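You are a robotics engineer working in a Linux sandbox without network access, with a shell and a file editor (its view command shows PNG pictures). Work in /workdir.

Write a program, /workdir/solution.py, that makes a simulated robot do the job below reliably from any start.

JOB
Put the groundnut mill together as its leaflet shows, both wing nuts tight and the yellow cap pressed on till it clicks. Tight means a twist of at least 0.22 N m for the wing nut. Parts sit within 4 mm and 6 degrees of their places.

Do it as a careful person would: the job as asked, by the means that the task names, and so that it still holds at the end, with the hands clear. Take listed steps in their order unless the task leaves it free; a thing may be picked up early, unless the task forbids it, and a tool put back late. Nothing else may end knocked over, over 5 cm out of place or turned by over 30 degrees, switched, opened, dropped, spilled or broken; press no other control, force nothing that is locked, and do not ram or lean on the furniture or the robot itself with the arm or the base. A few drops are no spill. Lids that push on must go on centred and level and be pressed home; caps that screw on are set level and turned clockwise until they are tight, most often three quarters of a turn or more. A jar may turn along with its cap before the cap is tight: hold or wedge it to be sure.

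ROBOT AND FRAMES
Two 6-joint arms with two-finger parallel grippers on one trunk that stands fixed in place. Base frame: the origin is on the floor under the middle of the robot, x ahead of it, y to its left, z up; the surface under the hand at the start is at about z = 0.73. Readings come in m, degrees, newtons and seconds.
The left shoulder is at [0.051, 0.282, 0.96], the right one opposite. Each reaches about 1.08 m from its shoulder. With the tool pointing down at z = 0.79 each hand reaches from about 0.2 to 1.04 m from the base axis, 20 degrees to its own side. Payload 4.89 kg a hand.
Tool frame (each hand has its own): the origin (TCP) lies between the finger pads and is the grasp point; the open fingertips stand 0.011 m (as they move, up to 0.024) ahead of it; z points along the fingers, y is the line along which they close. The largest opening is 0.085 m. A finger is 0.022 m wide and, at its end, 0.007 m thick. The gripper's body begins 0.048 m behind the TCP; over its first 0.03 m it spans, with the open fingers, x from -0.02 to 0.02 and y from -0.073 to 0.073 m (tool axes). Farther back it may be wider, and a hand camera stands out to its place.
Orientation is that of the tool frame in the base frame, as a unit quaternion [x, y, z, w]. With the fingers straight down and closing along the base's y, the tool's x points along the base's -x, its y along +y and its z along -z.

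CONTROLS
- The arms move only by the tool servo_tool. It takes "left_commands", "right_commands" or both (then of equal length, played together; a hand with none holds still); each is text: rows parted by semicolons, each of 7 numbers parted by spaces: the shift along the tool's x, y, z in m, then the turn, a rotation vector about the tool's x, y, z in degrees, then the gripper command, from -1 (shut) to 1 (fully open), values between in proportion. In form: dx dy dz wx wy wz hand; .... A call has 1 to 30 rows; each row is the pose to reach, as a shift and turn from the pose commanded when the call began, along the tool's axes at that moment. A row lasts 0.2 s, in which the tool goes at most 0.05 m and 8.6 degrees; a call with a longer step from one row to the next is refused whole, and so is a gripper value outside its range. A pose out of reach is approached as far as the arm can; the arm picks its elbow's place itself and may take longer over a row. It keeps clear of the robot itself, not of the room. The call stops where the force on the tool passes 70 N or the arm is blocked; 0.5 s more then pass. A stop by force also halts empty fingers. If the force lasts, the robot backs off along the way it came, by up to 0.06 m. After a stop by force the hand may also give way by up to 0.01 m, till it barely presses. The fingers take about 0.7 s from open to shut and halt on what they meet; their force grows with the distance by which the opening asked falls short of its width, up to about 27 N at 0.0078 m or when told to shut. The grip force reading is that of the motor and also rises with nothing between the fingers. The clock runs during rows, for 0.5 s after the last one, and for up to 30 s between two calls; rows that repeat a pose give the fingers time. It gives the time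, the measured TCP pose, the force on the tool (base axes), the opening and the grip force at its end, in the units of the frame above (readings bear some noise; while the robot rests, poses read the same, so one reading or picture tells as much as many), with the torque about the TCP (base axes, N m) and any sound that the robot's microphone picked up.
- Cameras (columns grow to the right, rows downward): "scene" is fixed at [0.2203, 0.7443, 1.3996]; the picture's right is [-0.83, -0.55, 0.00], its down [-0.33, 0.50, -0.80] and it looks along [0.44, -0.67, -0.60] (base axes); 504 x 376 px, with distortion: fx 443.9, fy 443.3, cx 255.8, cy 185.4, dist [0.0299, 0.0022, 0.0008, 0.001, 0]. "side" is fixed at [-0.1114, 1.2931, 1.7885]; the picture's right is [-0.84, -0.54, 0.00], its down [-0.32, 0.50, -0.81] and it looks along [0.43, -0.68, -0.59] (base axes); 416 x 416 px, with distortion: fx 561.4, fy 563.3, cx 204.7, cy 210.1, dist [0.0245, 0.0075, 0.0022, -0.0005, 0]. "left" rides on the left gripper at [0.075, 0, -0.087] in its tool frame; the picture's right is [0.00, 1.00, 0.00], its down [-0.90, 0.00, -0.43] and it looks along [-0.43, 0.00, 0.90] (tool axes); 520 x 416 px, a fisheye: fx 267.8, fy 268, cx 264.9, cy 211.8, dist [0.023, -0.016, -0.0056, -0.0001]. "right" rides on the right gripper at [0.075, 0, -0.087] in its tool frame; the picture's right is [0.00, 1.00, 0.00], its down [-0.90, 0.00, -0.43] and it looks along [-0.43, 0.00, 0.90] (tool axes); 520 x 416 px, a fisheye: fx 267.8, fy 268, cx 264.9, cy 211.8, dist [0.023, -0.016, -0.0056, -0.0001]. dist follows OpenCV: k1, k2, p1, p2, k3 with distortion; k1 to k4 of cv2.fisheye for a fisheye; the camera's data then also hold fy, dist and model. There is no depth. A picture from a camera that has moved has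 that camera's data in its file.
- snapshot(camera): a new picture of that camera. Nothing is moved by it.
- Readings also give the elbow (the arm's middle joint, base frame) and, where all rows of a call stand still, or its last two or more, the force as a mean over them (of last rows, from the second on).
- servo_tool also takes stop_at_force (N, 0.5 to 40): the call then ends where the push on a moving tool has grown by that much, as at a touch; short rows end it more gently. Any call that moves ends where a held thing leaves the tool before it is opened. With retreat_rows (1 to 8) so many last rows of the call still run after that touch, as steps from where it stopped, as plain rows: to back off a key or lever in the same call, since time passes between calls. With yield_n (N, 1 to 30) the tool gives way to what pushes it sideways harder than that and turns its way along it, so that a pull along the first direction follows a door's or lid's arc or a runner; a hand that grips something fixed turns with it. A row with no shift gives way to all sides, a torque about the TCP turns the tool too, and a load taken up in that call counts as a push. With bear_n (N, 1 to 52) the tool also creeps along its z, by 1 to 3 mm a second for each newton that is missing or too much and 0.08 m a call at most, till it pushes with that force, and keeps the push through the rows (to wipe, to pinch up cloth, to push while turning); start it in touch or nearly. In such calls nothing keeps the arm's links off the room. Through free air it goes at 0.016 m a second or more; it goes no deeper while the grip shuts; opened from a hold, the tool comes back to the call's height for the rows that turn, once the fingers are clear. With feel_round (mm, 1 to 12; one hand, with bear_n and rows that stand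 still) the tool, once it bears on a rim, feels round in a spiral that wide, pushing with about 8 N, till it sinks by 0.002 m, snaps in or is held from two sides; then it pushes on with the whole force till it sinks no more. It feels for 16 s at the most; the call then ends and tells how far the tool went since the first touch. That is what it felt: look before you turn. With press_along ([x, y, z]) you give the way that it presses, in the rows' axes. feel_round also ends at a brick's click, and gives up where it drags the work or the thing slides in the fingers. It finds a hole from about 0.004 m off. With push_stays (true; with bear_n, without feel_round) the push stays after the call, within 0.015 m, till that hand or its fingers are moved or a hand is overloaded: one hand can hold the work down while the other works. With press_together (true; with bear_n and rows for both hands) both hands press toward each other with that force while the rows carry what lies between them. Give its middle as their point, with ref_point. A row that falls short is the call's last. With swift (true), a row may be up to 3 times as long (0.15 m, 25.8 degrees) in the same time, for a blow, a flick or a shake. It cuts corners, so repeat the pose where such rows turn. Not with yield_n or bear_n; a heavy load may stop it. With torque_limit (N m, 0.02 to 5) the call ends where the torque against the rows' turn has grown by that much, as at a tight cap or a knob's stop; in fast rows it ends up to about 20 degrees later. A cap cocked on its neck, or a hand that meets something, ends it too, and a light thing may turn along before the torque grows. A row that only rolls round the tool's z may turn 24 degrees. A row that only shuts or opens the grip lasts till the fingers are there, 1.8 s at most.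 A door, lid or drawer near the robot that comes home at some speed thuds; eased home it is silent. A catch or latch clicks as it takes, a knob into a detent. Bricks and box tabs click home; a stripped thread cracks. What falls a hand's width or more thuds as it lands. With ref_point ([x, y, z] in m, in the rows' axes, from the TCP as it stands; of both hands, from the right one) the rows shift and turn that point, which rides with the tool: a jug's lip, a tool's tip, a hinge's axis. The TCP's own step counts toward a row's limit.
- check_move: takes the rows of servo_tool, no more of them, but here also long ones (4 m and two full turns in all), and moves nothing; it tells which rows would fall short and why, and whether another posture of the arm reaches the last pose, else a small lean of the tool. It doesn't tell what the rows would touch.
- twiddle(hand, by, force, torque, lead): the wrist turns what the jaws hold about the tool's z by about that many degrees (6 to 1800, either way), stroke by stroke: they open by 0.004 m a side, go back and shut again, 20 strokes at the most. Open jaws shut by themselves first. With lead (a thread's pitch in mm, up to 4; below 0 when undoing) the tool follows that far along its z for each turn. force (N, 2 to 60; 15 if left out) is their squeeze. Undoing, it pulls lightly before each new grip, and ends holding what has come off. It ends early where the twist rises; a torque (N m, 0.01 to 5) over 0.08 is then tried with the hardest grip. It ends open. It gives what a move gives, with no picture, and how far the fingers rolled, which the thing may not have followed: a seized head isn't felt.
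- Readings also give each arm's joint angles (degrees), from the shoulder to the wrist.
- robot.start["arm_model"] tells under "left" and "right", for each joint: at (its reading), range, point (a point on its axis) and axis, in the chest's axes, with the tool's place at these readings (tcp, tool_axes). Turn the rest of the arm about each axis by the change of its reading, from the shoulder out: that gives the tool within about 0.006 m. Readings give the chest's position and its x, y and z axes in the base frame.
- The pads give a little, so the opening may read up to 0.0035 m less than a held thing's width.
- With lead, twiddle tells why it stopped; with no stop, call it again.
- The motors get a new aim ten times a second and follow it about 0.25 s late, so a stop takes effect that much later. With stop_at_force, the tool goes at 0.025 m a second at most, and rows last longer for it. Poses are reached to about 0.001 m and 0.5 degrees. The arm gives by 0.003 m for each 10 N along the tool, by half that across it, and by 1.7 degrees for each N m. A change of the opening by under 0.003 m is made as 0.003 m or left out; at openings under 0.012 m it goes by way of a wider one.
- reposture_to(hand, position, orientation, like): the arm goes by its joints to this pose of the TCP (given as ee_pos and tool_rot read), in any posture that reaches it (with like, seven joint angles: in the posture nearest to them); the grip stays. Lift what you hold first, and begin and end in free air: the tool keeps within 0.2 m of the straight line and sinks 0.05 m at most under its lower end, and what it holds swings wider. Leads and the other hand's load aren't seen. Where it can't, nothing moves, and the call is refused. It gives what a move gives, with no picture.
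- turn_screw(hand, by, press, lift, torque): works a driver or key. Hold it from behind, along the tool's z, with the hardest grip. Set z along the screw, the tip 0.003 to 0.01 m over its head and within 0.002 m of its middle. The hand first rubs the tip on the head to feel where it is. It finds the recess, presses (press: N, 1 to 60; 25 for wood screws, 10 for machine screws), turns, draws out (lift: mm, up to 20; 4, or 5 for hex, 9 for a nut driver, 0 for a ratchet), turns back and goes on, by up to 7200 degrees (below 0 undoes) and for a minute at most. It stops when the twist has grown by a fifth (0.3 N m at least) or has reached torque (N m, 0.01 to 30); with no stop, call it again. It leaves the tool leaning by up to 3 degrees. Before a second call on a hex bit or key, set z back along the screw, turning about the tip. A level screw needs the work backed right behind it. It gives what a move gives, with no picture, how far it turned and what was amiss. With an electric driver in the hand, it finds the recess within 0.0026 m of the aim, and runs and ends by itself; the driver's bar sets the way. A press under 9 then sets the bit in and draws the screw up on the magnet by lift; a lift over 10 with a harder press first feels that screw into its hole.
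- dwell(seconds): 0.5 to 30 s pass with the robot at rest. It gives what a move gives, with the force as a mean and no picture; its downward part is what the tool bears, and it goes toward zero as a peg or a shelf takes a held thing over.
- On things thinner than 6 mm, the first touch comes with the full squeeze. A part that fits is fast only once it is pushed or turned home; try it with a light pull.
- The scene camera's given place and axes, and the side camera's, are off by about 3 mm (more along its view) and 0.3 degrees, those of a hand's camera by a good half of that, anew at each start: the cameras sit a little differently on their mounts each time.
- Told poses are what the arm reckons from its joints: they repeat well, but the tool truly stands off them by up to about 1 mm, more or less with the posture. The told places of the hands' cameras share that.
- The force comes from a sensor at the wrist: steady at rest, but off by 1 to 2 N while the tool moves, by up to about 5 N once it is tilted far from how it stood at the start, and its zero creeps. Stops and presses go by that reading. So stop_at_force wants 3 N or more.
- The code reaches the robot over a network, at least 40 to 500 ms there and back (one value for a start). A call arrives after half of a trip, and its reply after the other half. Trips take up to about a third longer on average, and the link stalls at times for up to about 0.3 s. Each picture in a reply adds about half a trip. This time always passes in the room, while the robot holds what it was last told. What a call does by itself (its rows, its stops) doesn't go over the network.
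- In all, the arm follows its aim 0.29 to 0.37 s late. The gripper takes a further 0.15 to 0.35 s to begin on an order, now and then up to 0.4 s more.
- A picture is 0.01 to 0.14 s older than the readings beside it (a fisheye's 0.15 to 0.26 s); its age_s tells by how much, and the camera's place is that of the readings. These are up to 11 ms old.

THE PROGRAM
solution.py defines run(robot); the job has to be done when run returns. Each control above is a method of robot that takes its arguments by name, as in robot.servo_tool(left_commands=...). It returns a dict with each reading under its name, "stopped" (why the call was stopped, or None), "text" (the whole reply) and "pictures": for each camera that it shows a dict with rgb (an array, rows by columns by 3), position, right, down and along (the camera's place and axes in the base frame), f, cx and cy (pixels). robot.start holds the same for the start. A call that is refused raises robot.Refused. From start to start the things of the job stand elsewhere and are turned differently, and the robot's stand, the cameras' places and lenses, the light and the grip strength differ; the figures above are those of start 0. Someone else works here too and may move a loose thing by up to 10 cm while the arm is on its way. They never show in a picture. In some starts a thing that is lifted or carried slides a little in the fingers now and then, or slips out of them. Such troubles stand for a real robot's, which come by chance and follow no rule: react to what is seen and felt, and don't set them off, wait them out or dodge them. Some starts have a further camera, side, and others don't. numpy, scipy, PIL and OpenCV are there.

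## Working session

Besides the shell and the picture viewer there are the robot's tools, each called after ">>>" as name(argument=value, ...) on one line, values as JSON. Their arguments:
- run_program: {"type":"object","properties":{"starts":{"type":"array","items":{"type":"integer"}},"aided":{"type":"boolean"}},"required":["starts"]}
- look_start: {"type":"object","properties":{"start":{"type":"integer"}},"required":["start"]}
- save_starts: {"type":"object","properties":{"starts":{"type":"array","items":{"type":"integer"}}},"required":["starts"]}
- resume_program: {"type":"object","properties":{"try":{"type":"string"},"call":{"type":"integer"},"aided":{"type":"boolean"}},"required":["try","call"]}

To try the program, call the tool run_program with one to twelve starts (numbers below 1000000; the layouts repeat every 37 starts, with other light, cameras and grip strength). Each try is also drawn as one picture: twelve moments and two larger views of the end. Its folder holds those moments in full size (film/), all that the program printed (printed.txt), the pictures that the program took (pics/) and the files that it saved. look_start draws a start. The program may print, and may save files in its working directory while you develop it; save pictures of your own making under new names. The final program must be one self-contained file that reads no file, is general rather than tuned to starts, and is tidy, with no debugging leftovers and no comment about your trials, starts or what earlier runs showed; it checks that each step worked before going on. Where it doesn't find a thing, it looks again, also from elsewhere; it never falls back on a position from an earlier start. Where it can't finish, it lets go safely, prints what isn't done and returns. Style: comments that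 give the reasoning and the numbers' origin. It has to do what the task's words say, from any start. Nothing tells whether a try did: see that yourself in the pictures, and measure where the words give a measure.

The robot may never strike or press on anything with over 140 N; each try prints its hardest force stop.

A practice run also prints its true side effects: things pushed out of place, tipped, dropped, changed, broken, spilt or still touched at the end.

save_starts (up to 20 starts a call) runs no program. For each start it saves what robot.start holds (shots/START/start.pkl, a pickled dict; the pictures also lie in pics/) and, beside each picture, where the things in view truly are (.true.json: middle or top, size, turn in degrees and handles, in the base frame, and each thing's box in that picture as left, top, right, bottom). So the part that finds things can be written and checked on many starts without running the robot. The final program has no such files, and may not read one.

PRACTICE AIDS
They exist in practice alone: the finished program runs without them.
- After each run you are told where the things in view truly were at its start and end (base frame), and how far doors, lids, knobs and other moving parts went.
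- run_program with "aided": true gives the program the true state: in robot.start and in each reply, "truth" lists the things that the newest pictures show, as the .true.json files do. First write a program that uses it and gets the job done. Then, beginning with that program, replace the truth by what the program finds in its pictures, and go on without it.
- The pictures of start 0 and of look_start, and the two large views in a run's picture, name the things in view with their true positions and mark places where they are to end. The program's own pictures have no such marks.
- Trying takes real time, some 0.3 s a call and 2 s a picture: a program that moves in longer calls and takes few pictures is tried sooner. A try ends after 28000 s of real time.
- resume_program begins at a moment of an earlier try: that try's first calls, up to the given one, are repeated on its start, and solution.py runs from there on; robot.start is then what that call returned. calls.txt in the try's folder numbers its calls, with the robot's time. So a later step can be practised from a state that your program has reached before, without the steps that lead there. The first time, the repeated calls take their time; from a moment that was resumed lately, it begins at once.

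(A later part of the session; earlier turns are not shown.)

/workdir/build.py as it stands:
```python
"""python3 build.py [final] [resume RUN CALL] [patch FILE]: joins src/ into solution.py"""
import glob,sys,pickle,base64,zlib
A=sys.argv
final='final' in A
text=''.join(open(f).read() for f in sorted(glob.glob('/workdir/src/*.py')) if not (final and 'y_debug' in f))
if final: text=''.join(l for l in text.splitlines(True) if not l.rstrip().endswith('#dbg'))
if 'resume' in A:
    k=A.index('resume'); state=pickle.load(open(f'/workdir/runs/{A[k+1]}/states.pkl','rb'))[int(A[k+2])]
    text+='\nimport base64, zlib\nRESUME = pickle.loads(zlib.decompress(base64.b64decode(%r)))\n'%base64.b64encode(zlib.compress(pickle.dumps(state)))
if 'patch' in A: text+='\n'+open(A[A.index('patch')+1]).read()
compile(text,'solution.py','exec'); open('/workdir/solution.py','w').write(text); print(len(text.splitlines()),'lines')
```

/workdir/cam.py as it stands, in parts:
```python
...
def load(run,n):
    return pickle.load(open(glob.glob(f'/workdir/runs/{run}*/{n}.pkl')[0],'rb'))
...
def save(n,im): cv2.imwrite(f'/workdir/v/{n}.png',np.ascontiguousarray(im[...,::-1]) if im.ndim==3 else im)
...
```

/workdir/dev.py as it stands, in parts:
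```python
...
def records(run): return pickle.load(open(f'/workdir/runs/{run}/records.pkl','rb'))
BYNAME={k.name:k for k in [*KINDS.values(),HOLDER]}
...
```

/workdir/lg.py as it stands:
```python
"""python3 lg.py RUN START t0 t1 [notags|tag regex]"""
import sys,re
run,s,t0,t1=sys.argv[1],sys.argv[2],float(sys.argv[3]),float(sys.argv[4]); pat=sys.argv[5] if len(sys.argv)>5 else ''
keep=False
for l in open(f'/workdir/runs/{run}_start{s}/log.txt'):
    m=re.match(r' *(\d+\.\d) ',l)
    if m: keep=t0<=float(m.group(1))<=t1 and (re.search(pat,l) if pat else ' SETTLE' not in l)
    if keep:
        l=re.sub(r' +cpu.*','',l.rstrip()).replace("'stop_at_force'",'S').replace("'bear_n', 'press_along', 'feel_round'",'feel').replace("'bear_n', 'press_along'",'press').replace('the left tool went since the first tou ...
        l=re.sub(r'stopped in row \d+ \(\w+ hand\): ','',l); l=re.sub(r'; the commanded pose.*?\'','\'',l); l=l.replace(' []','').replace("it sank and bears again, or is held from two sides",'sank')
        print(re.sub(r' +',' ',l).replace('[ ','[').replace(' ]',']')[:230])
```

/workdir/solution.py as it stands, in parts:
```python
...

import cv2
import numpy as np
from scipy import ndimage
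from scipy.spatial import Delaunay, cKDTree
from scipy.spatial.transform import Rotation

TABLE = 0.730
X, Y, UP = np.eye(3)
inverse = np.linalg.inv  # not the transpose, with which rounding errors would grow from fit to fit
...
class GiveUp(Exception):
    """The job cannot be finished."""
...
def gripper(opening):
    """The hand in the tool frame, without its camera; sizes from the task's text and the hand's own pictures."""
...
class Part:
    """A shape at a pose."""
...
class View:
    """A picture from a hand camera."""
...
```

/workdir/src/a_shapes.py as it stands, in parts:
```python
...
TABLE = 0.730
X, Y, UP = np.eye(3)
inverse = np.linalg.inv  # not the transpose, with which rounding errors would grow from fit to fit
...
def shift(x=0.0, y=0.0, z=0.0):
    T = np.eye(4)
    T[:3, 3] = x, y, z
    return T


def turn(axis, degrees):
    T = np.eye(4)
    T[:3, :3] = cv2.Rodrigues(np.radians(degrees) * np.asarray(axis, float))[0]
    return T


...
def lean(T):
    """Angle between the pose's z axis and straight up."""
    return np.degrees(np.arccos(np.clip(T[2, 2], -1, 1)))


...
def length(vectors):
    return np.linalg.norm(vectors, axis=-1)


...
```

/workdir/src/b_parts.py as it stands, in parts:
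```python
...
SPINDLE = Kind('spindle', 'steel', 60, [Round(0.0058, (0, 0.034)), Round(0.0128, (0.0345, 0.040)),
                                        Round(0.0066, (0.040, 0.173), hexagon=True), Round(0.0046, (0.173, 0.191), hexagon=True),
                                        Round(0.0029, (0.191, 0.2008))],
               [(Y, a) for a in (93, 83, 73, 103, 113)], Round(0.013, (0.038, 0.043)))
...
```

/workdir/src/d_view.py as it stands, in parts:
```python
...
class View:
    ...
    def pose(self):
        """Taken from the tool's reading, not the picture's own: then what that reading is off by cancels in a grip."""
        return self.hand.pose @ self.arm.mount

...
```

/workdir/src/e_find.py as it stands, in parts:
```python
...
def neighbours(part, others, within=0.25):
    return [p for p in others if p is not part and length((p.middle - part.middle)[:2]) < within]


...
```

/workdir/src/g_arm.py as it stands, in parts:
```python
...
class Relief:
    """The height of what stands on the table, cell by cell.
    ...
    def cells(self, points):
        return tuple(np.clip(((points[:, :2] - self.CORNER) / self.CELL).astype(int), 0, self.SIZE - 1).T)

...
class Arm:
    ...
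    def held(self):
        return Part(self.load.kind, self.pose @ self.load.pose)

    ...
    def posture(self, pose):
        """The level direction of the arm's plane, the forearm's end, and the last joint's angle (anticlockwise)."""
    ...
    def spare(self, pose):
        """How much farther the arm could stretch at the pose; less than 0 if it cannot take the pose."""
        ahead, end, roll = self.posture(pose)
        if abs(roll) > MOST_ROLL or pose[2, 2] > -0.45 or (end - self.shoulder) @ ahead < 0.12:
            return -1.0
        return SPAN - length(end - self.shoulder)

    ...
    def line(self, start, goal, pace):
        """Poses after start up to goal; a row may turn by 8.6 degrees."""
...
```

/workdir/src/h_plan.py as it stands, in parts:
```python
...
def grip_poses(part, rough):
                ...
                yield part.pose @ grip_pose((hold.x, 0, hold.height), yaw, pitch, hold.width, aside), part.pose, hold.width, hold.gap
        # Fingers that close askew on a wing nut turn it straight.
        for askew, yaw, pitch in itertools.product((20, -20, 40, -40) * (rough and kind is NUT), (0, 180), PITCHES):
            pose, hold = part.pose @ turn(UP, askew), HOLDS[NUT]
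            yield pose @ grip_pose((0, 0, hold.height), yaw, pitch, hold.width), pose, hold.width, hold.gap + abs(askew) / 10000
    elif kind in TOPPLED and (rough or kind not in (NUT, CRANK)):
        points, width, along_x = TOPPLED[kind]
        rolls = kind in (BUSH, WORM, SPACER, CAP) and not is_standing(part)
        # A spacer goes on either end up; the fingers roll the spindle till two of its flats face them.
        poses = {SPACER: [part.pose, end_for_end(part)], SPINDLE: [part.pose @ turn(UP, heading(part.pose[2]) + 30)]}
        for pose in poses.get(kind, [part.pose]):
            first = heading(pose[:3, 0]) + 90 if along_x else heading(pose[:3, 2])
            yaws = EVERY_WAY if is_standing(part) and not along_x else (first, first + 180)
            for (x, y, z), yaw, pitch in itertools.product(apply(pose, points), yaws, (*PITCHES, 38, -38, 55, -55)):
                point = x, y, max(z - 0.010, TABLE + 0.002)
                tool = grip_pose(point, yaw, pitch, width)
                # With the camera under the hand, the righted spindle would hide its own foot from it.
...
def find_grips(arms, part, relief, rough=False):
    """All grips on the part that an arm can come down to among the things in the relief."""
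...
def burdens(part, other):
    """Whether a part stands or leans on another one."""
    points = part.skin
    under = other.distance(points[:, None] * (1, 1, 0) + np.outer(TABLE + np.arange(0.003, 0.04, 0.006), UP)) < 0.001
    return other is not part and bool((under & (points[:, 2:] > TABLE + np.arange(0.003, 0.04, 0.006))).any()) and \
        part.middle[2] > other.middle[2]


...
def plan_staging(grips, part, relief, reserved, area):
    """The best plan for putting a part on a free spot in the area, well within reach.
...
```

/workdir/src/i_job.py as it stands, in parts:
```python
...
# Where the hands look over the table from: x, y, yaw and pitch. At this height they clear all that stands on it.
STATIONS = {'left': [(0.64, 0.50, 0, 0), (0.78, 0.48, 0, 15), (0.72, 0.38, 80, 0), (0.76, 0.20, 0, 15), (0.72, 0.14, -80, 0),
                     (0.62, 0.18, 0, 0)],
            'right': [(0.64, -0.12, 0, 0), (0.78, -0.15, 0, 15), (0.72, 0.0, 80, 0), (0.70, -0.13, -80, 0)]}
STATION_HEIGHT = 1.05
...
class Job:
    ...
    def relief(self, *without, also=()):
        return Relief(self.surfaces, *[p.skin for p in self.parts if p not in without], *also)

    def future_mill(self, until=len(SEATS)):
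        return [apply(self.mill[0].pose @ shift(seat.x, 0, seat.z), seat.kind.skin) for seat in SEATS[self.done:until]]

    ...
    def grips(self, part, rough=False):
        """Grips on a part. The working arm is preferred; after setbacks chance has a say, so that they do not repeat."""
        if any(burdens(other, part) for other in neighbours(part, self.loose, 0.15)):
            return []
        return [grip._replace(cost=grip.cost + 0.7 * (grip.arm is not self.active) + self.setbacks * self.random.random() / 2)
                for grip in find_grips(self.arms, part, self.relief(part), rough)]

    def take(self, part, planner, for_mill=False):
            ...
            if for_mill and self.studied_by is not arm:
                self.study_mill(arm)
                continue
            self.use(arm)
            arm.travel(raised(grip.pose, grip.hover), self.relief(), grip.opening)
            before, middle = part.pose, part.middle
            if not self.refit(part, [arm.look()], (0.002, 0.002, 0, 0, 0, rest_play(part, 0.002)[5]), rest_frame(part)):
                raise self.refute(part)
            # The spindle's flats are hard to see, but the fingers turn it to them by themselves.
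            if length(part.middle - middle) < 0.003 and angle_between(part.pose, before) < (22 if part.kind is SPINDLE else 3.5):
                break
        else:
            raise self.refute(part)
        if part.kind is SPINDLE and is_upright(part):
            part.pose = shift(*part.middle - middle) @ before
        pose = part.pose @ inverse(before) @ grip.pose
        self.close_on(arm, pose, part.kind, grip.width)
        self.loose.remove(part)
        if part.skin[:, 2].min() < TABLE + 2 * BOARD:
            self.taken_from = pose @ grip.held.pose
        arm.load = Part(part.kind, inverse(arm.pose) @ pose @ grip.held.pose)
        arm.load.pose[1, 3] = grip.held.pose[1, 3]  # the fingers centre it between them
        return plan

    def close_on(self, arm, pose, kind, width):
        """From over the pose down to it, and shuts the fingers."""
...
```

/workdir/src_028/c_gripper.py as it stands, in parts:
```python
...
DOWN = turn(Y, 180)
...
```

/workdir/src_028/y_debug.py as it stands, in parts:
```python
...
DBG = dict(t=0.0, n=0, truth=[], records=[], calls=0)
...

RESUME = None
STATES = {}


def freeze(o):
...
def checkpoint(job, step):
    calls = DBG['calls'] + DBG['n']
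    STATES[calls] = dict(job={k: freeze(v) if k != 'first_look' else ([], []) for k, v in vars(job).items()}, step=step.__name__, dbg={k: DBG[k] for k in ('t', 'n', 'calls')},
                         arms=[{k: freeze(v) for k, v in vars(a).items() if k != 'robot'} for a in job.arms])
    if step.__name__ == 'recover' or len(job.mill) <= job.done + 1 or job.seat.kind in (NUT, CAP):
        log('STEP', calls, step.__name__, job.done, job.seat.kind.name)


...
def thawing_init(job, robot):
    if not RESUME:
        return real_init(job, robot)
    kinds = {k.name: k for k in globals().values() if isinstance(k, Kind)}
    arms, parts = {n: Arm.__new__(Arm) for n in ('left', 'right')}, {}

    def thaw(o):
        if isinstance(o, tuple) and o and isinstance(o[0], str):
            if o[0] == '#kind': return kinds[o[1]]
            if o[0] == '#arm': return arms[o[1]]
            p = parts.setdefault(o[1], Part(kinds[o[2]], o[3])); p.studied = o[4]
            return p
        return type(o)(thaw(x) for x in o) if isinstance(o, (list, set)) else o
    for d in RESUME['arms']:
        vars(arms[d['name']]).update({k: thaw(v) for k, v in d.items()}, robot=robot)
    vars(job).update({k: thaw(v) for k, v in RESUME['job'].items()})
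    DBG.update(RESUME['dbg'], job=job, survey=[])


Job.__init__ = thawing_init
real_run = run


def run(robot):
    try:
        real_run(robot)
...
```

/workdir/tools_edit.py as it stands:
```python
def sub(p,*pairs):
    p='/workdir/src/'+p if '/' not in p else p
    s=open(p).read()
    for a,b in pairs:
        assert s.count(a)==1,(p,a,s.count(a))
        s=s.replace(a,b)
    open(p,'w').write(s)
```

```bash
cd /workdir; cat > e1.py <<'EOF'
from tools_edit import sub
sub('/workdir/build.py',('''    text+='\\nimport base64''','''    import cv2
    first=A[A.index('first')+1] if 'first' in A else A[k+1]
    f=[r for r in pickle.load(open(f'/workdir/runs/{first}/records.pkl','rb')) if r['tag']=='found'][0]
    ds=[pickle.load(open(f'/workdir/runs/{first}/v%03d.pkl'%n,'rb')) for n in range(1,21,2)]
    for d in ds: d['pic']['rgb']=cv2.imencode('.jpg',cv2.imdecode(d['pic']['rgb'],1),[cv2.IMWRITE_JPEG_QUALITY,90])[1]; d['truth']=None
    state['first']=ds,f['mill']+f['loose']
    text+='\\nimport base64'''))
sub('y_debug.py',('''    DBG.update(RESUME['dbg'], job=job, survey=[])''','''    DBG.update(RESUME['dbg'], job=job, survey=[])
    views = []
    for d in RESUME['first'][0]:
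        d['pic']['rgb'] = cv2.imdecode(d['pic']['rgb'], 1)
        views.append(View(d['pic'], arms[d['arm']]))
        views[-1].hand = Part(gripper(d['opening']), d['pose'])
    job.first_look = views, [Part(kinds[n], T) for n, T in RESUME['first'][1]]
    for k, v in DEFAULTS.items():
        vars(job).setdefault(k, v)'''),
('''RESUME = None
''','''RESUME = None
DEFAULTS = {}
STOP_AT = None
'''),
('''    if step.__name__ == 'recover' or''','''    if STOP_AT is not None and job.done >= STOP_AT:
        raise GiveUp('test ends')
    if step.__name__ == 'recover' or'''))
sub('/workdir/build.py',('''if 'patch' in A''','''if 'stop' in A: text+='\\nSTOP_AT = %s\\n'%A[A.index('stop')+1]
if 'patch' in A'''))
EOF
python3 e1.py; for s in 13 21 22 23 24; do grep STEP runs/029_start$s/log.txt | grep recover | head -2 | sed "s/^/$s /"; done; python3 build.py resume 029_start21 62 stop 1; ls -la solution.py
```

```text
13  251.0 STEP 105 recover 2 spindle
13  330.9 STEP 149 recover 2 spindle
21  131.5 STEP 62 recover 0 bush
21  286.2 STEP 137 recover 0 bush
22  246.0 STEP 109 recover 2 spindle
22  331.7 STEP 158 recover 2 spindle
23  235.9 STEP 103 recover 2 spindle
23  395.1 STEP 175 recover 2 spindle
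24  295.3 STEP 114 recover 2 spindle
24  603.7 STEP 251 recover 2 spindle
2127 lines
-rw-r--r-- 1 agent agent 1667327 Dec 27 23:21 solution.py
```

>>> resume_program(try="runs/029_start21", call=62, aided=true)

```text
start 21: the program ran to its end; ended at 436 s after 143 calls; force stops 0; side effects: none; picture: runs/030_start21/film.png
truly, at the start (base frame, m): mill base middle [0.804, 0.101, 0.823], turned -94.0 degrees; paste pan middle [1.004, 0.301, 0.747], turned -93.0 degrees; spindle bush middle [0.959, 0.131, 0.748], turned 75.0 degrees; mill spindle middle [0.861, -0.115, 0.843], turned -76.0 degrees; grinding burr middle [0.611, 0.321, 0.737], turned -156.0 degrees; feed worm middle [0.88, 0.366, 0.75], turned 1.0 degrees; post spacer middle [0.914, 0.216, 0.762], turned -148.0 degrees; post spacer middle [0.846, -0.212, 0.762], turned 32.0 degrees; post spacer middle [0.946, 0.023, 0.762], turned -101.0 degrees; post spacer middle [0.674, -0.003, 0.762], turned 114.0 degrees; grinding plate middle [0.679, 0.089, 0.736], turned -90.0 degrees; mill hopper middle [0.766, 0.27, 0.76], turned -73.0 degrees; mill bridge middle [0.609, 0.062, 0.736], turned -90.0 degrees; mill crank middle [0.668, -0.167, 0.759], turned -109.0 degrees; wing nut middle [0.626, 0.222, 0.739], turned -27.0 degrees; wing nut middle [0.659, -0.056, 0.739], turned 39.0 degrees
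truly, at the end (base frame, m): mill base middle [0.802, 0.102, 0.823], turned -94.0 degrees; paste pan middle [1.004, 0.301, 0.747], turned -93.0 degrees; spindle bush middle [0.802, 0.102, 0.767], turned 159.0 degrees; mill spindle middle [0.861, -0.115, 0.843], turned -76.0 degrees; grinding burr middle [0.611, 0.321, 0.737], turned -156.0 degrees; feed worm middle [0.88, 0.366, 0.75], turned 1.0 degrees; post spacer middle [0.914, 0.216, 0.762], turned -148.0 degrees; post spacer middle [0.846, -0.212, 0.762], turned 32.0 degrees; post spacer middle [0.946, 0.023, 0.762], turned -101.0 degrees; post spacer middle [0.674, -0.003, 0.762], turned 114.0 degrees; grinding plate middle [0.679, 0.089, 0.736], turned -90.0 degrees; mill hopper middle [0.766, 0.27, 0.76], turned -73.0 degrees; mill bridge middle [0.609, 0.062, 0.736], turned -90.0 degrees; mill crank middle [0.668, -0.167, 0.759], turned -109.0 degrees; wing nut middle [0.626, 0.222, 0.739], turned -27.0 degrees; wing nut middle [0.659, -0.056, 0.739], turned 39.0 degrees
Not done, because test ends. Still to mount: pan, spindle, burr, worm, spacer, spacer, plate, hopper, spacer, spacer, bridge, wing nut, wing nut, crank, cap
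```

```bash
cd /workdir; python3 lg.py 030 21 200 500 'PLAN|TOPPLED|RETRY|LOAD|LOWERED|SEATED|MILL|feel'; python3 build.py resume 029_start13 105 stop 4
```

```text
 201.0 MILL base [0.803 0.0997 0.8232] sup 0.38 moved [-0.6 -1.2 0.] rot [0. 0. 0.2] ERR [-1. -1.3 0.2] yaw -0.6 tilt 0/0.0 [30, 32, 42, 40]
 232.3 TOPPLED bush [0.9357 0.1095 0.7441] sup 0.41 moved [1.1 5.2 2.3] rot [10.5 1.1 -2.7] ERR [0.7 0.5 0.1] tilt 79/78.8 [44, 45]
 232.3 PLAN bush [0.9357 0.1095 0.7441] left cost 1.5/14.7 tilt 15->15 roll 17->-40 rise 0.000 goal [0.7 0.3192 0.74]
 328.5 MILL base [0.8029 0.0995 0.8232] sup 0.40 moved [-0. -0.1 0.] rot [0. 0. 0.1] ERR [-1.1 -1.5 0.2] yaw -0.4 tilt 0/0.0 [53, 55, 63, 65]
 355.4 TOPPLED bush [0.69 0.3075 0.745] sup 0.39 moved [-0.2 2.1 0.7] rot [1.2 -0.7 -0.3] ERR [-0. 0.5 1.] tilt 79/80.3 [67, 68]
 355.4 PLAN bush [0.69 0.3075 0.745] left cost 4.6/6.7 tilt 55->25 roll -120->9 rise 0.008 goal [0.8029 0.0995 0.749]
 365.9 MILL base [0.8033 0.1006 0.8232] sup 0.46 moved [0.4 1.1 0.] rot [0. 0. -0.4] ERR [-0.7 -0.4 0.2] yaw -0.8 tilt 0/0.0 [69, 70]
 365.9 PLAN bush [0.69 0.3075 0.745] left cost 4.5/6.6 tilt 55->25 roll -120->9 rise 0.008 goal [0.8033 0.1006 0.749]
 389.1 LOAD bush [0.8041 0.1006 0.7998] sup 0.53 moved [-0.6 -0.3 0.5] rot [-0. -0.8 0.] ERR [0.1 -0.4 0.8] tilt 2/1.0 why 0.53 [72]
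 393.0 LOWERED foot 0.0431 through 0.0299
 411.5 . 195 l 3 [0.791 0.1021 0.8004] roll 10.0 tilt 25.4 w 0.0328 F [16.4, -4.3, 7.9] tw -0.08 [feel] ['went: [-0.002, 0.0007, -0.0002]']
 412.8 LOWERED foot 0.028 through 0.0299
 426.9 MILL base [0.8019 0.1017 0.8232] sup 0.40 moved [-1.4 1.1 0.] rot [0. 0. -0.1] ERR [-0.1 -0.3 0.2] yaw -0.9 tilt 0/0.0 [73, 74]
 426.9 SEATED bush [0.8021 0.1015 0.7685] sup 0.50 moved [0.2 -0.1 1.8] rot [0. 0. 0.] ERR [0.1 -0.5 1.5] tilt 0/0.0 colour 0.806 [73, 74]
2127 lines
```

>>> resume_program(try="runs/029_start13", call=105, aided=true)

```text
start 13: the program ran to its end; ended at 687 s after 170 calls; force stops 0; side effects: none; picture: runs/031_start13/film.png
truly, at the start (base frame, m): mill base middle [0.835, 0.137, 0.823], turned 9.0 degrees; paste pan middle [0.815, 0.291, 0.747], turned -83.0 degrees; spindle bush middle [0.637, 0.026, 0.748], turned -110.0 degrees; mill spindle middle [0.755, -0.015, 0.843], turned -91.0 degrees; grinding burr middle [0.553, 0.353, 0.737], turned 9.0 degrees; feed worm middle [0.823, 0.389, 0.75], turned -57.0 degrees; post spacer middle [0.717, -0.105, 0.762], turned 118.0 degrees; post spacer middle [0.714, -0.169, 0.762], turned 147.0 degrees; post spacer middle [0.773, -0.089, 0.762], turned 38.0 degrees; post spacer middle [0.915, -0.124, 0.762], turned 127.0 degrees; grinding plate middle [0.628, 0.157, 0.736], turned -86.0 degrees; mill hopper middle [0.671, 0.361, 0.76], turned -67.0 degrees; mill bridge middle [0.55, 0.125, 0.736], turned -90.0 degrees; mill crank middle [0.536, -0.109, 0.759], turned 47.0 degrees; wing nut middle [0.854, 0.03, 0.739], turned -173.0 degrees; wing nut middle [0.642, -0.043, 0.739], turned 106.0 degrees
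truly, at the end (base frame, m): mill base middle [0.836, 0.139, 0.823], turned 8.0 degrees; paste pan middle [0.837, 0.14, 0.761], turned -90.0 degrees; spindle bush middle [0.836, 0.139, 0.767], turned -101.0 degrees; mill spindle middle [0.836, 0.139, 0.852], turned 114.0 degrees; grinding burr middle [0.837, 0.139, 0.798], turned -66.0 degrees; feed worm middle [0.823, 0.389, 0.75], turned -57.0 degrees; post spacer middle [0.717, -0.105, 0.762], turned 118.0 degrees; post spacer middle [0.714, -0.169, 0.762], turned 147.0 degrees; post spacer middle [0.773, -0.089, 0.762], turned 38.0 degrees; post spacer middle [0.915, -0.124, 0.762], turned 127.0 degrees; grinding plate middle [0.628, 0.157, 0.736], turned -86.0 degrees; mill hopper middle [0.671, 0.361, 0.76], turned -67.0 degrees; mill bridge middle [0.55, 0.125, 0.736], turned -90.0 degrees; mill crank middle [0.536, -0.109, 0.759], turned 47.0 degrees; wing nut middle [0.854, 0.03, 0.739], turned -173.0 degrees; wing nut middle [0.642, -0.043, 0.739], turned 106.0 degrees
Not done, because test ends. Still to mount: worm, spacer, spacer, plate, hopper, spacer, spacer, bridge, wing nut, wing nut, crank, cap
```

```bash
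cd /workdir; python3 lg.py 031 13 200 700 'PLAN|TOPPLED|RETRY|LOAD|LOWERED|SEATED|feel'; python3 build.py resume 029_start22 109 stop 5
```

```text
 361.9 TOPPLED spindle [0.7994 0.0735 0.7749] sup 0.53 moved [22.6 25.7 8.6] rot [137.8 -102.8 -0.5] ERR [0.4 -0.5 -2.1] yaw -13.3 tilt 73/72.8 [53, 54]
 361.9 PLAN spindle [0.7994 0.0735 0.7749] right cost 2.0/15.3 tilt 15->15 roll 28->-156 rise 0.000 goal [0.7 0.1135 0.7355]
 506.2 TOPPLED spindle [0.6495 0.0293 0.7391] sup 0.45 moved [-6.3 -9.2 -0.6] rot [-144.4 102.4 -0.2] ERR [0.5 0.3 -0.9] yaw -1.9 tilt 93/92.7 [76, 77]
 506.2 PLAN spindle [0.6495 0.0293 0.7401] left cost 2.0/6.2 tilt 30->63 roll -93->-83 rise 0.000 goal [0.8345 0.1371 0.751]
 519.6 PLAN spindle [0.6495 0.0293 0.7401] left cost 2.0/6.2 tilt 30->63 roll -92->-84 rise 0.000 goal [0.8346 0.1375 0.751]
 549.4 LOAD spindle [0.8354 0.139 0.8938] sup 0.30 moved [0.4 0.3 -0.9] rot [0. -0.6 -0.] ERR [0.4 1. -0.2] yaw -29.4 tilt 0/1.0 why 0.35 [81]
 556.4 LOWERED foot 0.021 through 0.024
 570.1 SEATED spindle [0.8346 0.1372 0.8504] sup 0.40 moved [-0.1 -0.2 -1.] rot [0. 0. -11.8] ERR [-0.4 0.2 -1.6] yaw 18.4 tilt 0/0.0 colour 0.5265 [82, 83]
 570.1 SEATED spindle [0.8347 0.1363 0.8538] sup 0.36 moved [-0.1 -1.1 2.4] rot [0.5 -0.2 -10.6] ERR [-0.3 -0.7 1.8] yaw 19.7 tilt 0/0.5 colour 0.4958 [82, 83]
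 570.1 PLAN burr [0.5521 0.3527 0.7372] left cost 2.0/5.6 tilt 30->30 roll -42->-77 rise 0.048 goal [0.8347 0.1375 0.791]
 580.7 PLAN burr [0.5531 0.353 0.7372] left cost 2.0/5.6 tilt 30->30 roll -37->-77 rise 0.048 goal [0.8347 0.1375 0.791]
 601.8 LOAD burr [0.8343 0.1387 0.9684] sup 0.57 moved [0.4 0. -1.] rot [-0.1 0.5 -0.1] ERR [0.3 0.7 0.4] yaw -0.8 tilt 0/0.3 why 0.57 [86]
 610.0 LOWERED foot 0.194 through 0.1115
 627.6 . 256 l 3 [0.834 0.1413 0.9477] roll -78.1 tilt 30.5 w 0.0571 F [0.4, 0.1, 4.9] tw -0.01 [feel] ['went: [0.0, -0.0001, -0.0001]']
 633.7 LOWERED foot 0.1939 through 0.1115
 651.2 . 261 l 3 [0.8337 0.1405 0.9477] roll -60.1 tilt 30.5 w 0.0571 F [-0.9, 0.1, 5.4] tw -0.04 [feel] ['went: [0.0009, -0.0003, 0.0]']
 662.8 LOWERED foot 0.1247 through 0.1115
 664.5 LOWERED foot 0.1218 through 0.174
 677.2 SEATED burr [0.8364 0.1386 0.7953] sup 0.32 moved [1. -0.4 -3.2] rot [0. 0. -0.3] ERR [-0.6 -0.4 -2.7] yaw -1.4 tilt 0/0.0 colour 0.9508 [87, 88]
 677.2 SEATED burr [0.8348 0.1368 0.8073] sup 0.20 moved [-0.6 -2.2 8.8] rot [4.3 -1.3 0.8] ERR [-2.2 -2.2 9.3] yaw -0.2 tilt 0/4.5 colour 0.94 [87, 88]
2127 lines
```

>>> resume_program(try="runs/029_start22", call=109, aided=true)

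```text
start 22: the program ran to its end; ended at 961 s after 333 calls; force stops 0; side effects: none; picture: runs/032_start22/film.png
truly, at the start (base frame, m): mill base middle [0.758, 0.067, 0.823], turned 89.0 degrees; paste pan middle [0.776, 0.351, 0.747], turned 93.0 degrees; spindle bush middle [0.84, 0.243, 0.748], turned 70.0 degrees; mill spindle middle [0.801, -0.119, 0.843], turned -94.0 degrees; grinding burr middle [0.529, 0.332, 0.737], turned -8.0 degrees; feed worm middle [0.586, 0.166, 0.75], turned -14.0 degrees; post spacer middle [0.725, -0.133, 0.762], turned -83.0 degrees; post spacer middle [0.506, -0.048, 0.762], turned 6.0 degrees; post spacer middle [0.604, -0.213, 0.762], turned 148.0 degrees; post spacer middle [0.721, -0.211, 0.762], turned -80.0 degrees; grinding plate middle [0.602, 0.044, 0.736], turned -79.0 degrees; mill hopper middle [0.65, 0.303, 0.76], turned 107.0 degrees; mill bridge middle [0.474, 0.201, 0.736], turned 84.0 degrees; mill crank middle [0.588, -0.119, 0.759], turned -96.0 degrees; wing nut middle [0.53, -0.146, 0.739], turned -100.0 degrees; wing nut middle [0.85, 0.025, 0.739], turned 118.0 degrees
truly, at the end (base frame, m): mill base middle [0.758, 0.067, 0.823], turned 89.0 degrees; paste pan middle [0.758, 0.068, 0.761], turned 78.0 degrees; spindle bush middle [0.758, 0.067, 0.767], turned 56.0 degrees; mill spindle middle [0.757, 0.067, 0.852], turned -99.0 degrees; grinding burr middle [0.757, 0.068, 0.798], turned -42.0 degrees; feed worm middle [0.757, 0.068, 0.826], turned -42.0 degrees; post spacer middle [0.725, -0.133, 0.762], turned -83.0 degrees; post spacer middle [0.506, -0.048, 0.762], turned 6.0 degrees; post spacer middle [0.604, -0.213, 0.762], turned 148.0 degrees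; post spacer middle [0.721, -0.211, 0.762], turned -80.0 degrees; grinding plate middle [0.602, 0.044, 0.736], turned -79.0 degrees; mill hopper middle [0.65, 0.303, 0.76], turned 107.0 degrees; mill bridge middle [0.474, 0.201, 0.736], turned 84.0 degrees; mill crank middle [0.588, -0.119, 0.759], turned -96.0 degrees; wing nut middle [0.53, -0.146, 0.739], turned -100.0 degrees; wing nut middle [0.824, 0.069, 0.739], turned 87.0 degrees
Trying again: there is no way to take the spindle.
Trying again: there is no way to take the spindle.
Trying again: the burr is not where it was.
Not done, because test ends. Still to mount: spacer, spacer, plate, hopper, spacer, spacer, bridge, wing nut, wing nut, crank, cap
```

```bash
cd /workdir; python3 lg.py 031 13 362 550 | grep -E ' w 0.01' | cut -c1-90 | sed -n '1p;$p'; python3 lg.py 031 13 520 540 | cut -c1-90; grep -h -B1 -A0 "LOAD spindle" runs/029_start2[1-6]/log.txt | cut -c1-100 | grep ' w '; python3 lg.py 032 22 200 1000 'PLAN|TOPPLED|RETRY|LOAD sp|REFIT burr' | cut -c1-150; grep -E "hemmed|^ +(burr|wing|spindle)" runs/032_start22/log.txt | cut -c1-130
```

```text
 379.7 . 160 r 4 [0.7869 0.0581 0.7864] roll 28.0 tilt 14.9 w 0.0149 F [-0.5, -0.2, 1.2] t
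 549.4 . 230 l 3 [0.8322 0.1567 0.9031] roll -82.5 tilt 63.2 w 0.0149 F [-0.4, -1.0, -0.8]
 527.0 . 221 l 24 [0.6783 0.042 0.9622] roll -59.8 tilt 24.2 w 0.0276 F [0.7, -0.8, 0.4] t
 529.7 . 222 l 8 [0.6438 0.0217 0.9614] roll -92.0 tilt 30.2 w 0.0276 F [1.1, -1.0, 1.1] t
 532.4 . 223 l 9 [0.6434 0.0211 0.7937] roll -92.3 tilt 30.3 w 0.0276 F [0.4, -1.4, 1.8] t
 532.4 REFIT spindle [0.6497 0.0295 0.7401] sup 0.38 moved [0.3 0.2 0.] rot [0. -0. 0.1] E
 535.2 . 225 l 6 [0.6443 0.0218 0.7936] roll -92.1 tilt 29.8 w 0.0276 F [0.4, -1.1, 1.1] t
 538.1 . 226 l 10 [0.6436 0.0211 0.7585] roll -91.9 tilt 30.0 w 0.0276 F [0.7, -1.3, 1.3] 
 693.1    . 340 l 3 [0.741  0.0676 0.9216] roll 14.7 tilt 49.0 w 0.0148 F [-0.1, -1.1, -1.9] tw -0.0
 963.6    . 439 l 3 [0.791  0.1797 0.88  ] roll 6.6 tilt 56.2 w 0.0148 F [3.3, 1.9, -2.1] tw 0.03 []
 583.8    . 241 r 3 [0.7508 0.0509 0.941 ] roll -59.3 tilt 49.4 w 0.0132 F [-0.6, 3.0, -1.3] tw -0.0
 253.3    . 110 r 3 [0.8457 0.088  0.9731] roll 38.8 tilt 14.5 w 0.0149 F [0.3, 0.0, -1.2] tw 0.00 [
 344.4 TOPPLED spindle [0.8645 0.008 0.7425] sup 0.49 moved [0.8 1.2 -0.1] rot [0.4 -0.1 0.1] ERR [0.5 1. 0.5] yaw 27.1 tilt 95/94.2 [54, 55]
 344.4 RETRY why there is no way to take the spindle
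 418.4 RETRY why there is no way to take the spindle
 491.9 PLAN spindle [0.8645 0.008 0.7425] left cost 3.4/17.7 tilt 0->0 roll 91->128 rise 0.000 goal [0.8374 0.178 0.7497]
 640.0 TOPPLED spindle [0.7796 0.2605 0.7406] sup 0.46 moved [-6.6 8.9 1.8] rot [143.8 104.5 0.2] ERR [0.6 0.5 0.6] yaw -29.8 tilt 93/92.8 [117, 118]
 640.0 PLAN spindle [0.7796 0.2605 0.7406] left cost 3.0/6.5 tilt 45->48 roll 123->15 rise 0.000 goal [0.7579 0.0669 0.751]
 651.9 PLAN spindle [0.7796 0.2605 0.7406] left cost 2.7/6.6 tilt 38->55 roll 123->13 rise 0.000 goal [0.7581 0.0679 0.751]
 680.8 LOAD spindle [0.7573 0.068 0.8922] sup 0.33 moved [1.2 -0.3 -0.3] rot [0.1 -0. -0.1] ERR [-1.7 1. 0.2] yaw 27.2 tilt 0/0.2 why 0.36 [122]
 700.2 PLAN burr [0.5289 0.3323 0.7372] left cost 2.0/5.6 tilt 30->30 roll 95->98 rise 0.056 goal [0.758 0.0676 0.791]
 713.3 REFIT burr [0.5306 0.3322 0.7372] sup 0.03 moved [1.7 -0. 0.] rot [0. 0. 0.4] ERR [-31.4 66.2 0.2] yaw 0.2 tilt 0/0.0 [125]
 713.3 RETRY why the burr is not where it was
 783.7 PLAN burr [0.5623 0.2667 0.7372] right cost 2.0/5.8 tilt 30->30 roll -0->52 rise 0.060 goal [0.7576 0.0677 0.791]
 801.2 PLAN burr [0.5623 0.2667 0.7372] right cost 2.2/5.7 tilt 30->30 roll -15->-27 rise 0.048 goal [0.7577 0.0671 0.791]
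 810.0 REFIT burr [0.5635 0.2658 0.7372] sup 0.58 moved [1.2 -0.9 0.] rot [0. 0. -0.9] ERR [1.5 -0.2 0.2] yaw 1.8 tilt 0/0.0 [148]
 898.9 PLAN worm [0.5861 0.1667 0.7492] right cost 0.0/0.6 tilt 0->0 roll -25->-54 rise 0.054 goal [0.7574 0.067 0.806]
 908.7 PLAN worm [0.5872 0.1659 0.7492] right cost 0.0/0.6 tilt 0->0 roll -52->-69 rise 0.054 goal [0.7574 0.067 0.806]
          burr [0.5289 0.3323 0.7372] lean 0 ERR [-0.1  0.3  0.2] yaw 4.8 tilt 0/0.0
          wing nut [ 0.5289 -0.1461  0.7387] lean 0 ERR [-1.1 -0.1 -0.3] yaw -5.0 tilt 0/0.0
          spindle [0.8637 0.0068 0.7426] lean 95 ERR [-0.3 -0.2  0.6] yaw 27.0 tilt 95/94.6
          wing nut [0.8499 0.0248 0.7387] lean 0 ERR [ 25.9 -44.2  -0.3] yaw 31.3 tilt 0/0.0
          hemmed [('spindle', array([0.864, 0.007, 0.743]))]  cpu 24
          burr [0.5289 0.3323 0.7372] lean 0 ERR [-0.1  0.3  0.2] yaw 4.8 tilt 0/0.0
          wing nut [ 0.5289 -0.1461  0.7387] lean 0 ERR [-1.1 -0.1 -0.3] yaw -5.0 tilt 0/0.0
          spindle [0.8645 0.008  0.7425] lean 94 ERR [0.5 1.  0.5] yaw 27.1 tilt 95/94.2
          wing nut [0.8499 0.0248 0.7387] lean 0 ERR [ 25.9 -44.2  -0.3] yaw 31.3 tilt 0/0.0
          hemmed [('spindle', array([0.865, 0.008, 0.743]))]  cpu 35
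          burr [0.5289 0.3323 0.7372] lean 0 ERR [-0.1  0.3  0.2] yaw 4.8 tilt 0/0.0
          wing nut [ 0.5289 -0.1461  0.7387] lean 0 ERR [-1.1 -0.1 -0.3] yaw -5.0 tilt 0/0.0
          spindle [0.8645 0.008  0.7425] lean 94 ERR [0.5 1.  0.5] yaw 27.1 tilt 95/94.2
          wing nut [0.8499 0.0248 0.7387] lean 0 ERR [ 25.9 -44.2  -0.3] yaw 31.3 tilt 0/0.0
          hemmed []  cpu 44
          burr [0.5289 0.3323 0.7372] lean 0 ERR [-0.1  0.3  0.2] yaw 4.8 tilt 0/0.0
          wing nut [ 0.5289 -0.1461  0.7387] lean 0 ERR [-1.1 -0.1 -0.3] yaw -5.0 tilt 0/0.0
          spindle [0.7862 0.2516 0.7388] lean 89 ERR [ 7.2 -8.4 -1.2] yaw -24.7 tilt 93/89.5
          wing nut [0.8499 0.0248 0.7387] lean 0 ERR [ 25.9 -44.2  -0.3] yaw 31.3 tilt 0/0.0
          hemmed []  cpu 66
          spindle [0.7576 0.0677 0.8514] lean 0 ERR [-0.4  0.7 -0.6] yaw 27.4 tilt 0/0.0
          wing nut [ 0.5289 -0.1461  0.7387] lean 0 ERR [-1.1 -0.1 -0.3] yaw -5.0 tilt 0/0.0
          burr [0.5623 0.2667 0.7372] lean 0 ERR [0.3 0.7 0.2] yaw 2.7 tilt 0/0.0
          wing nut [0.8499 0.0248 0.7387] lean 0 ERR [ 25.9 -44.2  -0.3] yaw 31.3 tilt 0/0.0
          hemmed []  cpu 79
```

```bash
cd /workdir; cat > off.py <<'EOF'
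"""offline Job from a checkpoint"""
from dev import *
def job_at(run,call):
    S=pickle.load(open(f'/workdir/runs/{run}/states.pkl','rb'))[call]
    arms,parts={n:Arm.__new__(Arm) for n in('left','right')},{}
    def thaw(o):
        if isinstance(o,tuple) and o and isinstance(o[0],str):
            if o[0]=='#kind': return BYNAME[o[1]]
            if o[0]=='#arm': return arms[o[1]]
            p=parts.setdefault(o[1],Part(BYNAME[o[2]],o[3])); p.studied=o[4]; return p
        return type(o)(thaw(x) for x in o) if isinstance(o,(list,set)) else o
    for d in S['arms']: vars(arms[d['name']]).update({k:thaw(v) for k,v in d.items()})
    job=Job.__new__(Job); vars(job).update({k:thaw(v) for k,v in S['job'].items()}); return job
def staging(job,part,keep=()):
    return plan_staging(job.grips(part,rough=True),part,job.relief(part),job.relief(part,also=[*keep,*job.future_mill()]),job.area)
def say(p):
    if not p: return 'none'
    g=p.grip; T=p.goal@inverse(g.held.pose)
    return '%s cost %.1f/%.1f tilt %.0f->%.0f roll %.0f->%.0f w %.3f goal %s lean %.0f'%(g.arm.name,g.cost,p.cost,180-lean(g.pose),180-lean(T),g.arm.posture(g.pose)[2],g.arm.posture(T)[2],g.width,Part(g.held.kind,p.goal).middle,lean(p.goal))
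def top_map(job,name='a',extra=()):
    r=job.relief(); h=r.tops[0][260:800,260:980]; im=cv2.applyColorMap((np.sqrt(np.clip((h-TABLE)/0.25,0,1))*255).astype(np.uint8),cv2.COLORMAP_TURBO)[...,::-1].copy()
    for a,b in job.area.convex_hull: cv2.line(im,*[tuple(int(v) for v in ((job.area.points[k]-r.CORNER)/r.CELL-260)[::-1]) for k in(a,b)],(255,255,255),1)
    for pts in extra:
        x,y=r.cells(pts); im[np.clip(x-260,0,539),np.clip(y-260,0,719)]=255
    save(name,np.ascontiguousarray(im[::-1,::-1]))
EOF
grep STEP runs/032_start22/log.txt | head; cat > t_k.py <<'EOF'
from off import *
import sys
for call in map(int,sys.argv[1:]):
    job=job_at('032_start22',call); sp=[p for p in job.loose if p.kind is SPINDLE][0]
    print(call,[ (p.kind.name,p.middle) for p in job.loose if burdens(p,sp)],len(job.grips(sp,True)),len(find_grips(job.arms,sp,job.relief(sp),True)),say(staging(job,sp)))
    if call==int(sys.argv[1]): top_map(job)
EOF
python3 t_k.py $(grep STEP runs/032_start22/log.txt | grep advance | awk '{print $3}' | sed -n 2,3p)
```

```text
 246.0 STEP 109 recover 2 spindle
 312.5 STEP 153 advance 2 spindle
 344.4 STEP 158 recover 2 spindle
 418.4 STEP 203 advance 2 spindle
 418.4 STEP 203 recover 2 spindle
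 491.9 STEP 246 advance 2 spindle
 599.6 STEP 301 advance 2 spindle
 700.2 STEP 333 advance 3 burr
 713.3 STEP 337 recover 3 burr
 783.7 STEP 381 advance 3 burr
203 [] 0 0 none
246 [] 10 10 left cost 3.8/18.1 tilt 0->0 roll 91->128 w 0.014 goal [0.78   0.26   0.7423] lean 94
```

View /workdir/v/a.png

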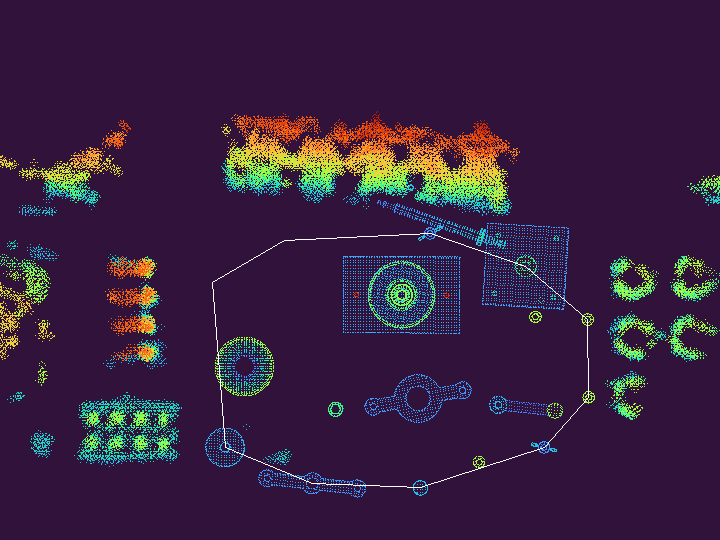

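```bash
cd /workdir; cat > t_k.py <<'EOF'
from off import *
job=job_at('032_start22',203); sp=[p for p in job.loose if p.kind is SPINDLE][0]
s=job.surfaces; k=length((s-sp.middle)[:,:2])<0.08; print(s[k][::4].round(3)[:20], sp.pose[:3,2], [ (p.kind.name,p.middle) for p in neighbours(sp,job.parts,0.15)])
print(len(find_grips(job.arms,sp,Relief(*[p.skin for p in job.parts if p is not sp]),True)))
EOF
python3 t_k.py
```

```text
[[ 0.886 -0.059  0.747]
 [ 0.891 -0.048  0.745]
 [ 0.891 -0.028  0.747]
 [ 0.893 -0.06   0.746]
 [ 0.892 -0.048  0.751]
 [ 0.895 -0.047  0.758]
 [ 0.897 -0.027  0.745]
 [ 0.898  0.006  0.751]
 [ 0.9   -0.059  0.747]
 [ 0.901 -0.053  0.753]
 [ 0.9   -0.047  0.758]
 [ 0.9   -0.033  0.745]
 [ 0.901 -0.028  0.746]
 [ 0.9   -0.024  0.747]
 [ 0.901 -0.017  0.745]
 [ 0.901 -0.012  0.745]
 [ 0.904 -0.006  0.752]
 [ 0.9    0.006  0.75 ]
 [ 0.904  0.022  0.745]
 [ 0.9    0.026  0.745]] [ 0.3229  0.9436 -0.0735] [('base', array([0.7579, 0.0677, 0.8232])), ('bush', array([0.7576, 0.0673, 0.7667])), ('pan', array([0.7579, 0.0677, 0.7609])), ('wing nut', array([0.8499, 0.0248, 0.7387])), ('holder', array([ 0.8006, -0.1186,  0.75  ]))]
18
```

```bash
cd /workdir; cat > e1.py <<'EOF'
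from tools_edit import sub
sub('i_job.py',
('''STATIONS = {'left': [(0.64, 0.50, 0, 0), (0.78, 0.48, 0, 15), (0.72, 0.38, 80, 0), (0.76, 0.20, 0, 15), (0.72, 0.14, -80, 0),
                     (0.62, 0.18, 0, 0)],
            'right': [(0.64, -0.12, 0, 0), (0.78, -0.15, 0, 15), (0.72, 0.0, 80, 0), (0.70, -0.13, -80, 0)]}''',
'''# At a yaw of 160 the camera is on the hand's far side and sees behind the mill.
STATIONS = {'left': [(0.64, 0.50, 0, 0), (0.78, 0.48, 0, 15), (0.72, 0.38, 80, 0), (0.80, 0.24, 160, 0), (0.76, 0.20, 0, 15),
                     (0.72, 0.14, -80, 0), (0.62, 0.18, 0, 0)],
            'right': [(0.64, -0.12, 0, 0), (0.78, -0.15, 0, 15), (0.72, 0.0, 80, 0), (0.70, -0.13, -80, 0), (0.78, -0.04, -155, 0)]}'''),
('''            # The spindle's flats are hard to see, but the fingers turn it to them by themselves.
''','''            # The spindle's flats are hard to see; the width of the grip will tell how they stand.
'''),
('''  # the fingers centre it between them
''','''  # the fingers centre it between them
        if part.kind is SPINDLE and arm.opening > 0.014:  # 13.2 mm across its flats, 15.2 across its corners
            arm.load.pose = arm.load.pose @ turn(UP, 30)
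'''))
sub('h_plan.py',('''the fingers roll the spindle till two of its flats face them.''','''the spindle is taken to face the fingers with two flats.'''))
sub('/workdir/build.py',('for n in range(1,21,2)]',"for n in [r for r in pickle.load(open(f'/workdir/runs/{first}/records.pkl','rb')) if r['tag']=='survey'][0]['views'][::2]]"))
EOF
python3 e1.py; cat > t_k.py <<'EOF'
from off import *
job=job_at('032_start22',203)
for arm in job.arms:
    for x,y,yaw,pitch in STATIONS[arm.name]:
        out=[]
        for o in [(0,0),(.03,.03),(.03,-.03),(-.03,.03),(-.03,-.03)]:
            pose=shift(*np.add(o,(x,y)),STATION_HEIGHT)@turn(UP,yaw)@turn(Y,-pitch)@DOWN
            out+=[arm.spare(pose),arm.spare(shift(x=0.04)@pose)]
        print(arm.name,x,y,yaw,round(min(out),3),round(arm.posture(pose)[2]))
EOF
python3 t_k.py; python3 build.py
```

```text
left 0.64 0.5 0 0.17 -19
left 0.78 0.48 0 0.117 -15
left 0.72 0.38 80 0.105 74
left 0.8 0.24 160 0.011 166
left 0.76 0.2 0 0.102 10
left 0.72 0.14 -80 0.051 -65
left 0.62 0.18 0 0.147 14
right 0.64 -0.12 0 0.109 -14
right 0.78 -0.15 0 0.068 -9
right 0.72 0.0 80 -0.009 59
right 0.7 -0.13 -80 0.064 -91
right 0.78 -0.04 -155 -1.0 -172
2125 lines
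```

```bash
cd /workdir; cat > e1.py <<'EOF'
from tools_edit import sub
sub('i_job.py',('(0.80, 0.24, 160, 0)','(0.80, 0.24, 150, 0)'),('(0.72, 0.0, 80, 0)','(0.71, -0.01, 80, 0)'),('(0.78, -0.04, -155, 0)','(0.77, -0.10, -140, 0)'),('At a yaw of 160 the camera','At a yaw near 150 the camera'))
EOF
python3 e1.py; python3 t_k.py | awk '$5<0.03'; python3 build.py
```

```text
left 0.8 0.24 150 0.011 156
right 0.71 -0.01 80 0.004 59
right 0.77 -0.1 -140 -0.006 -153
2125 lines
```

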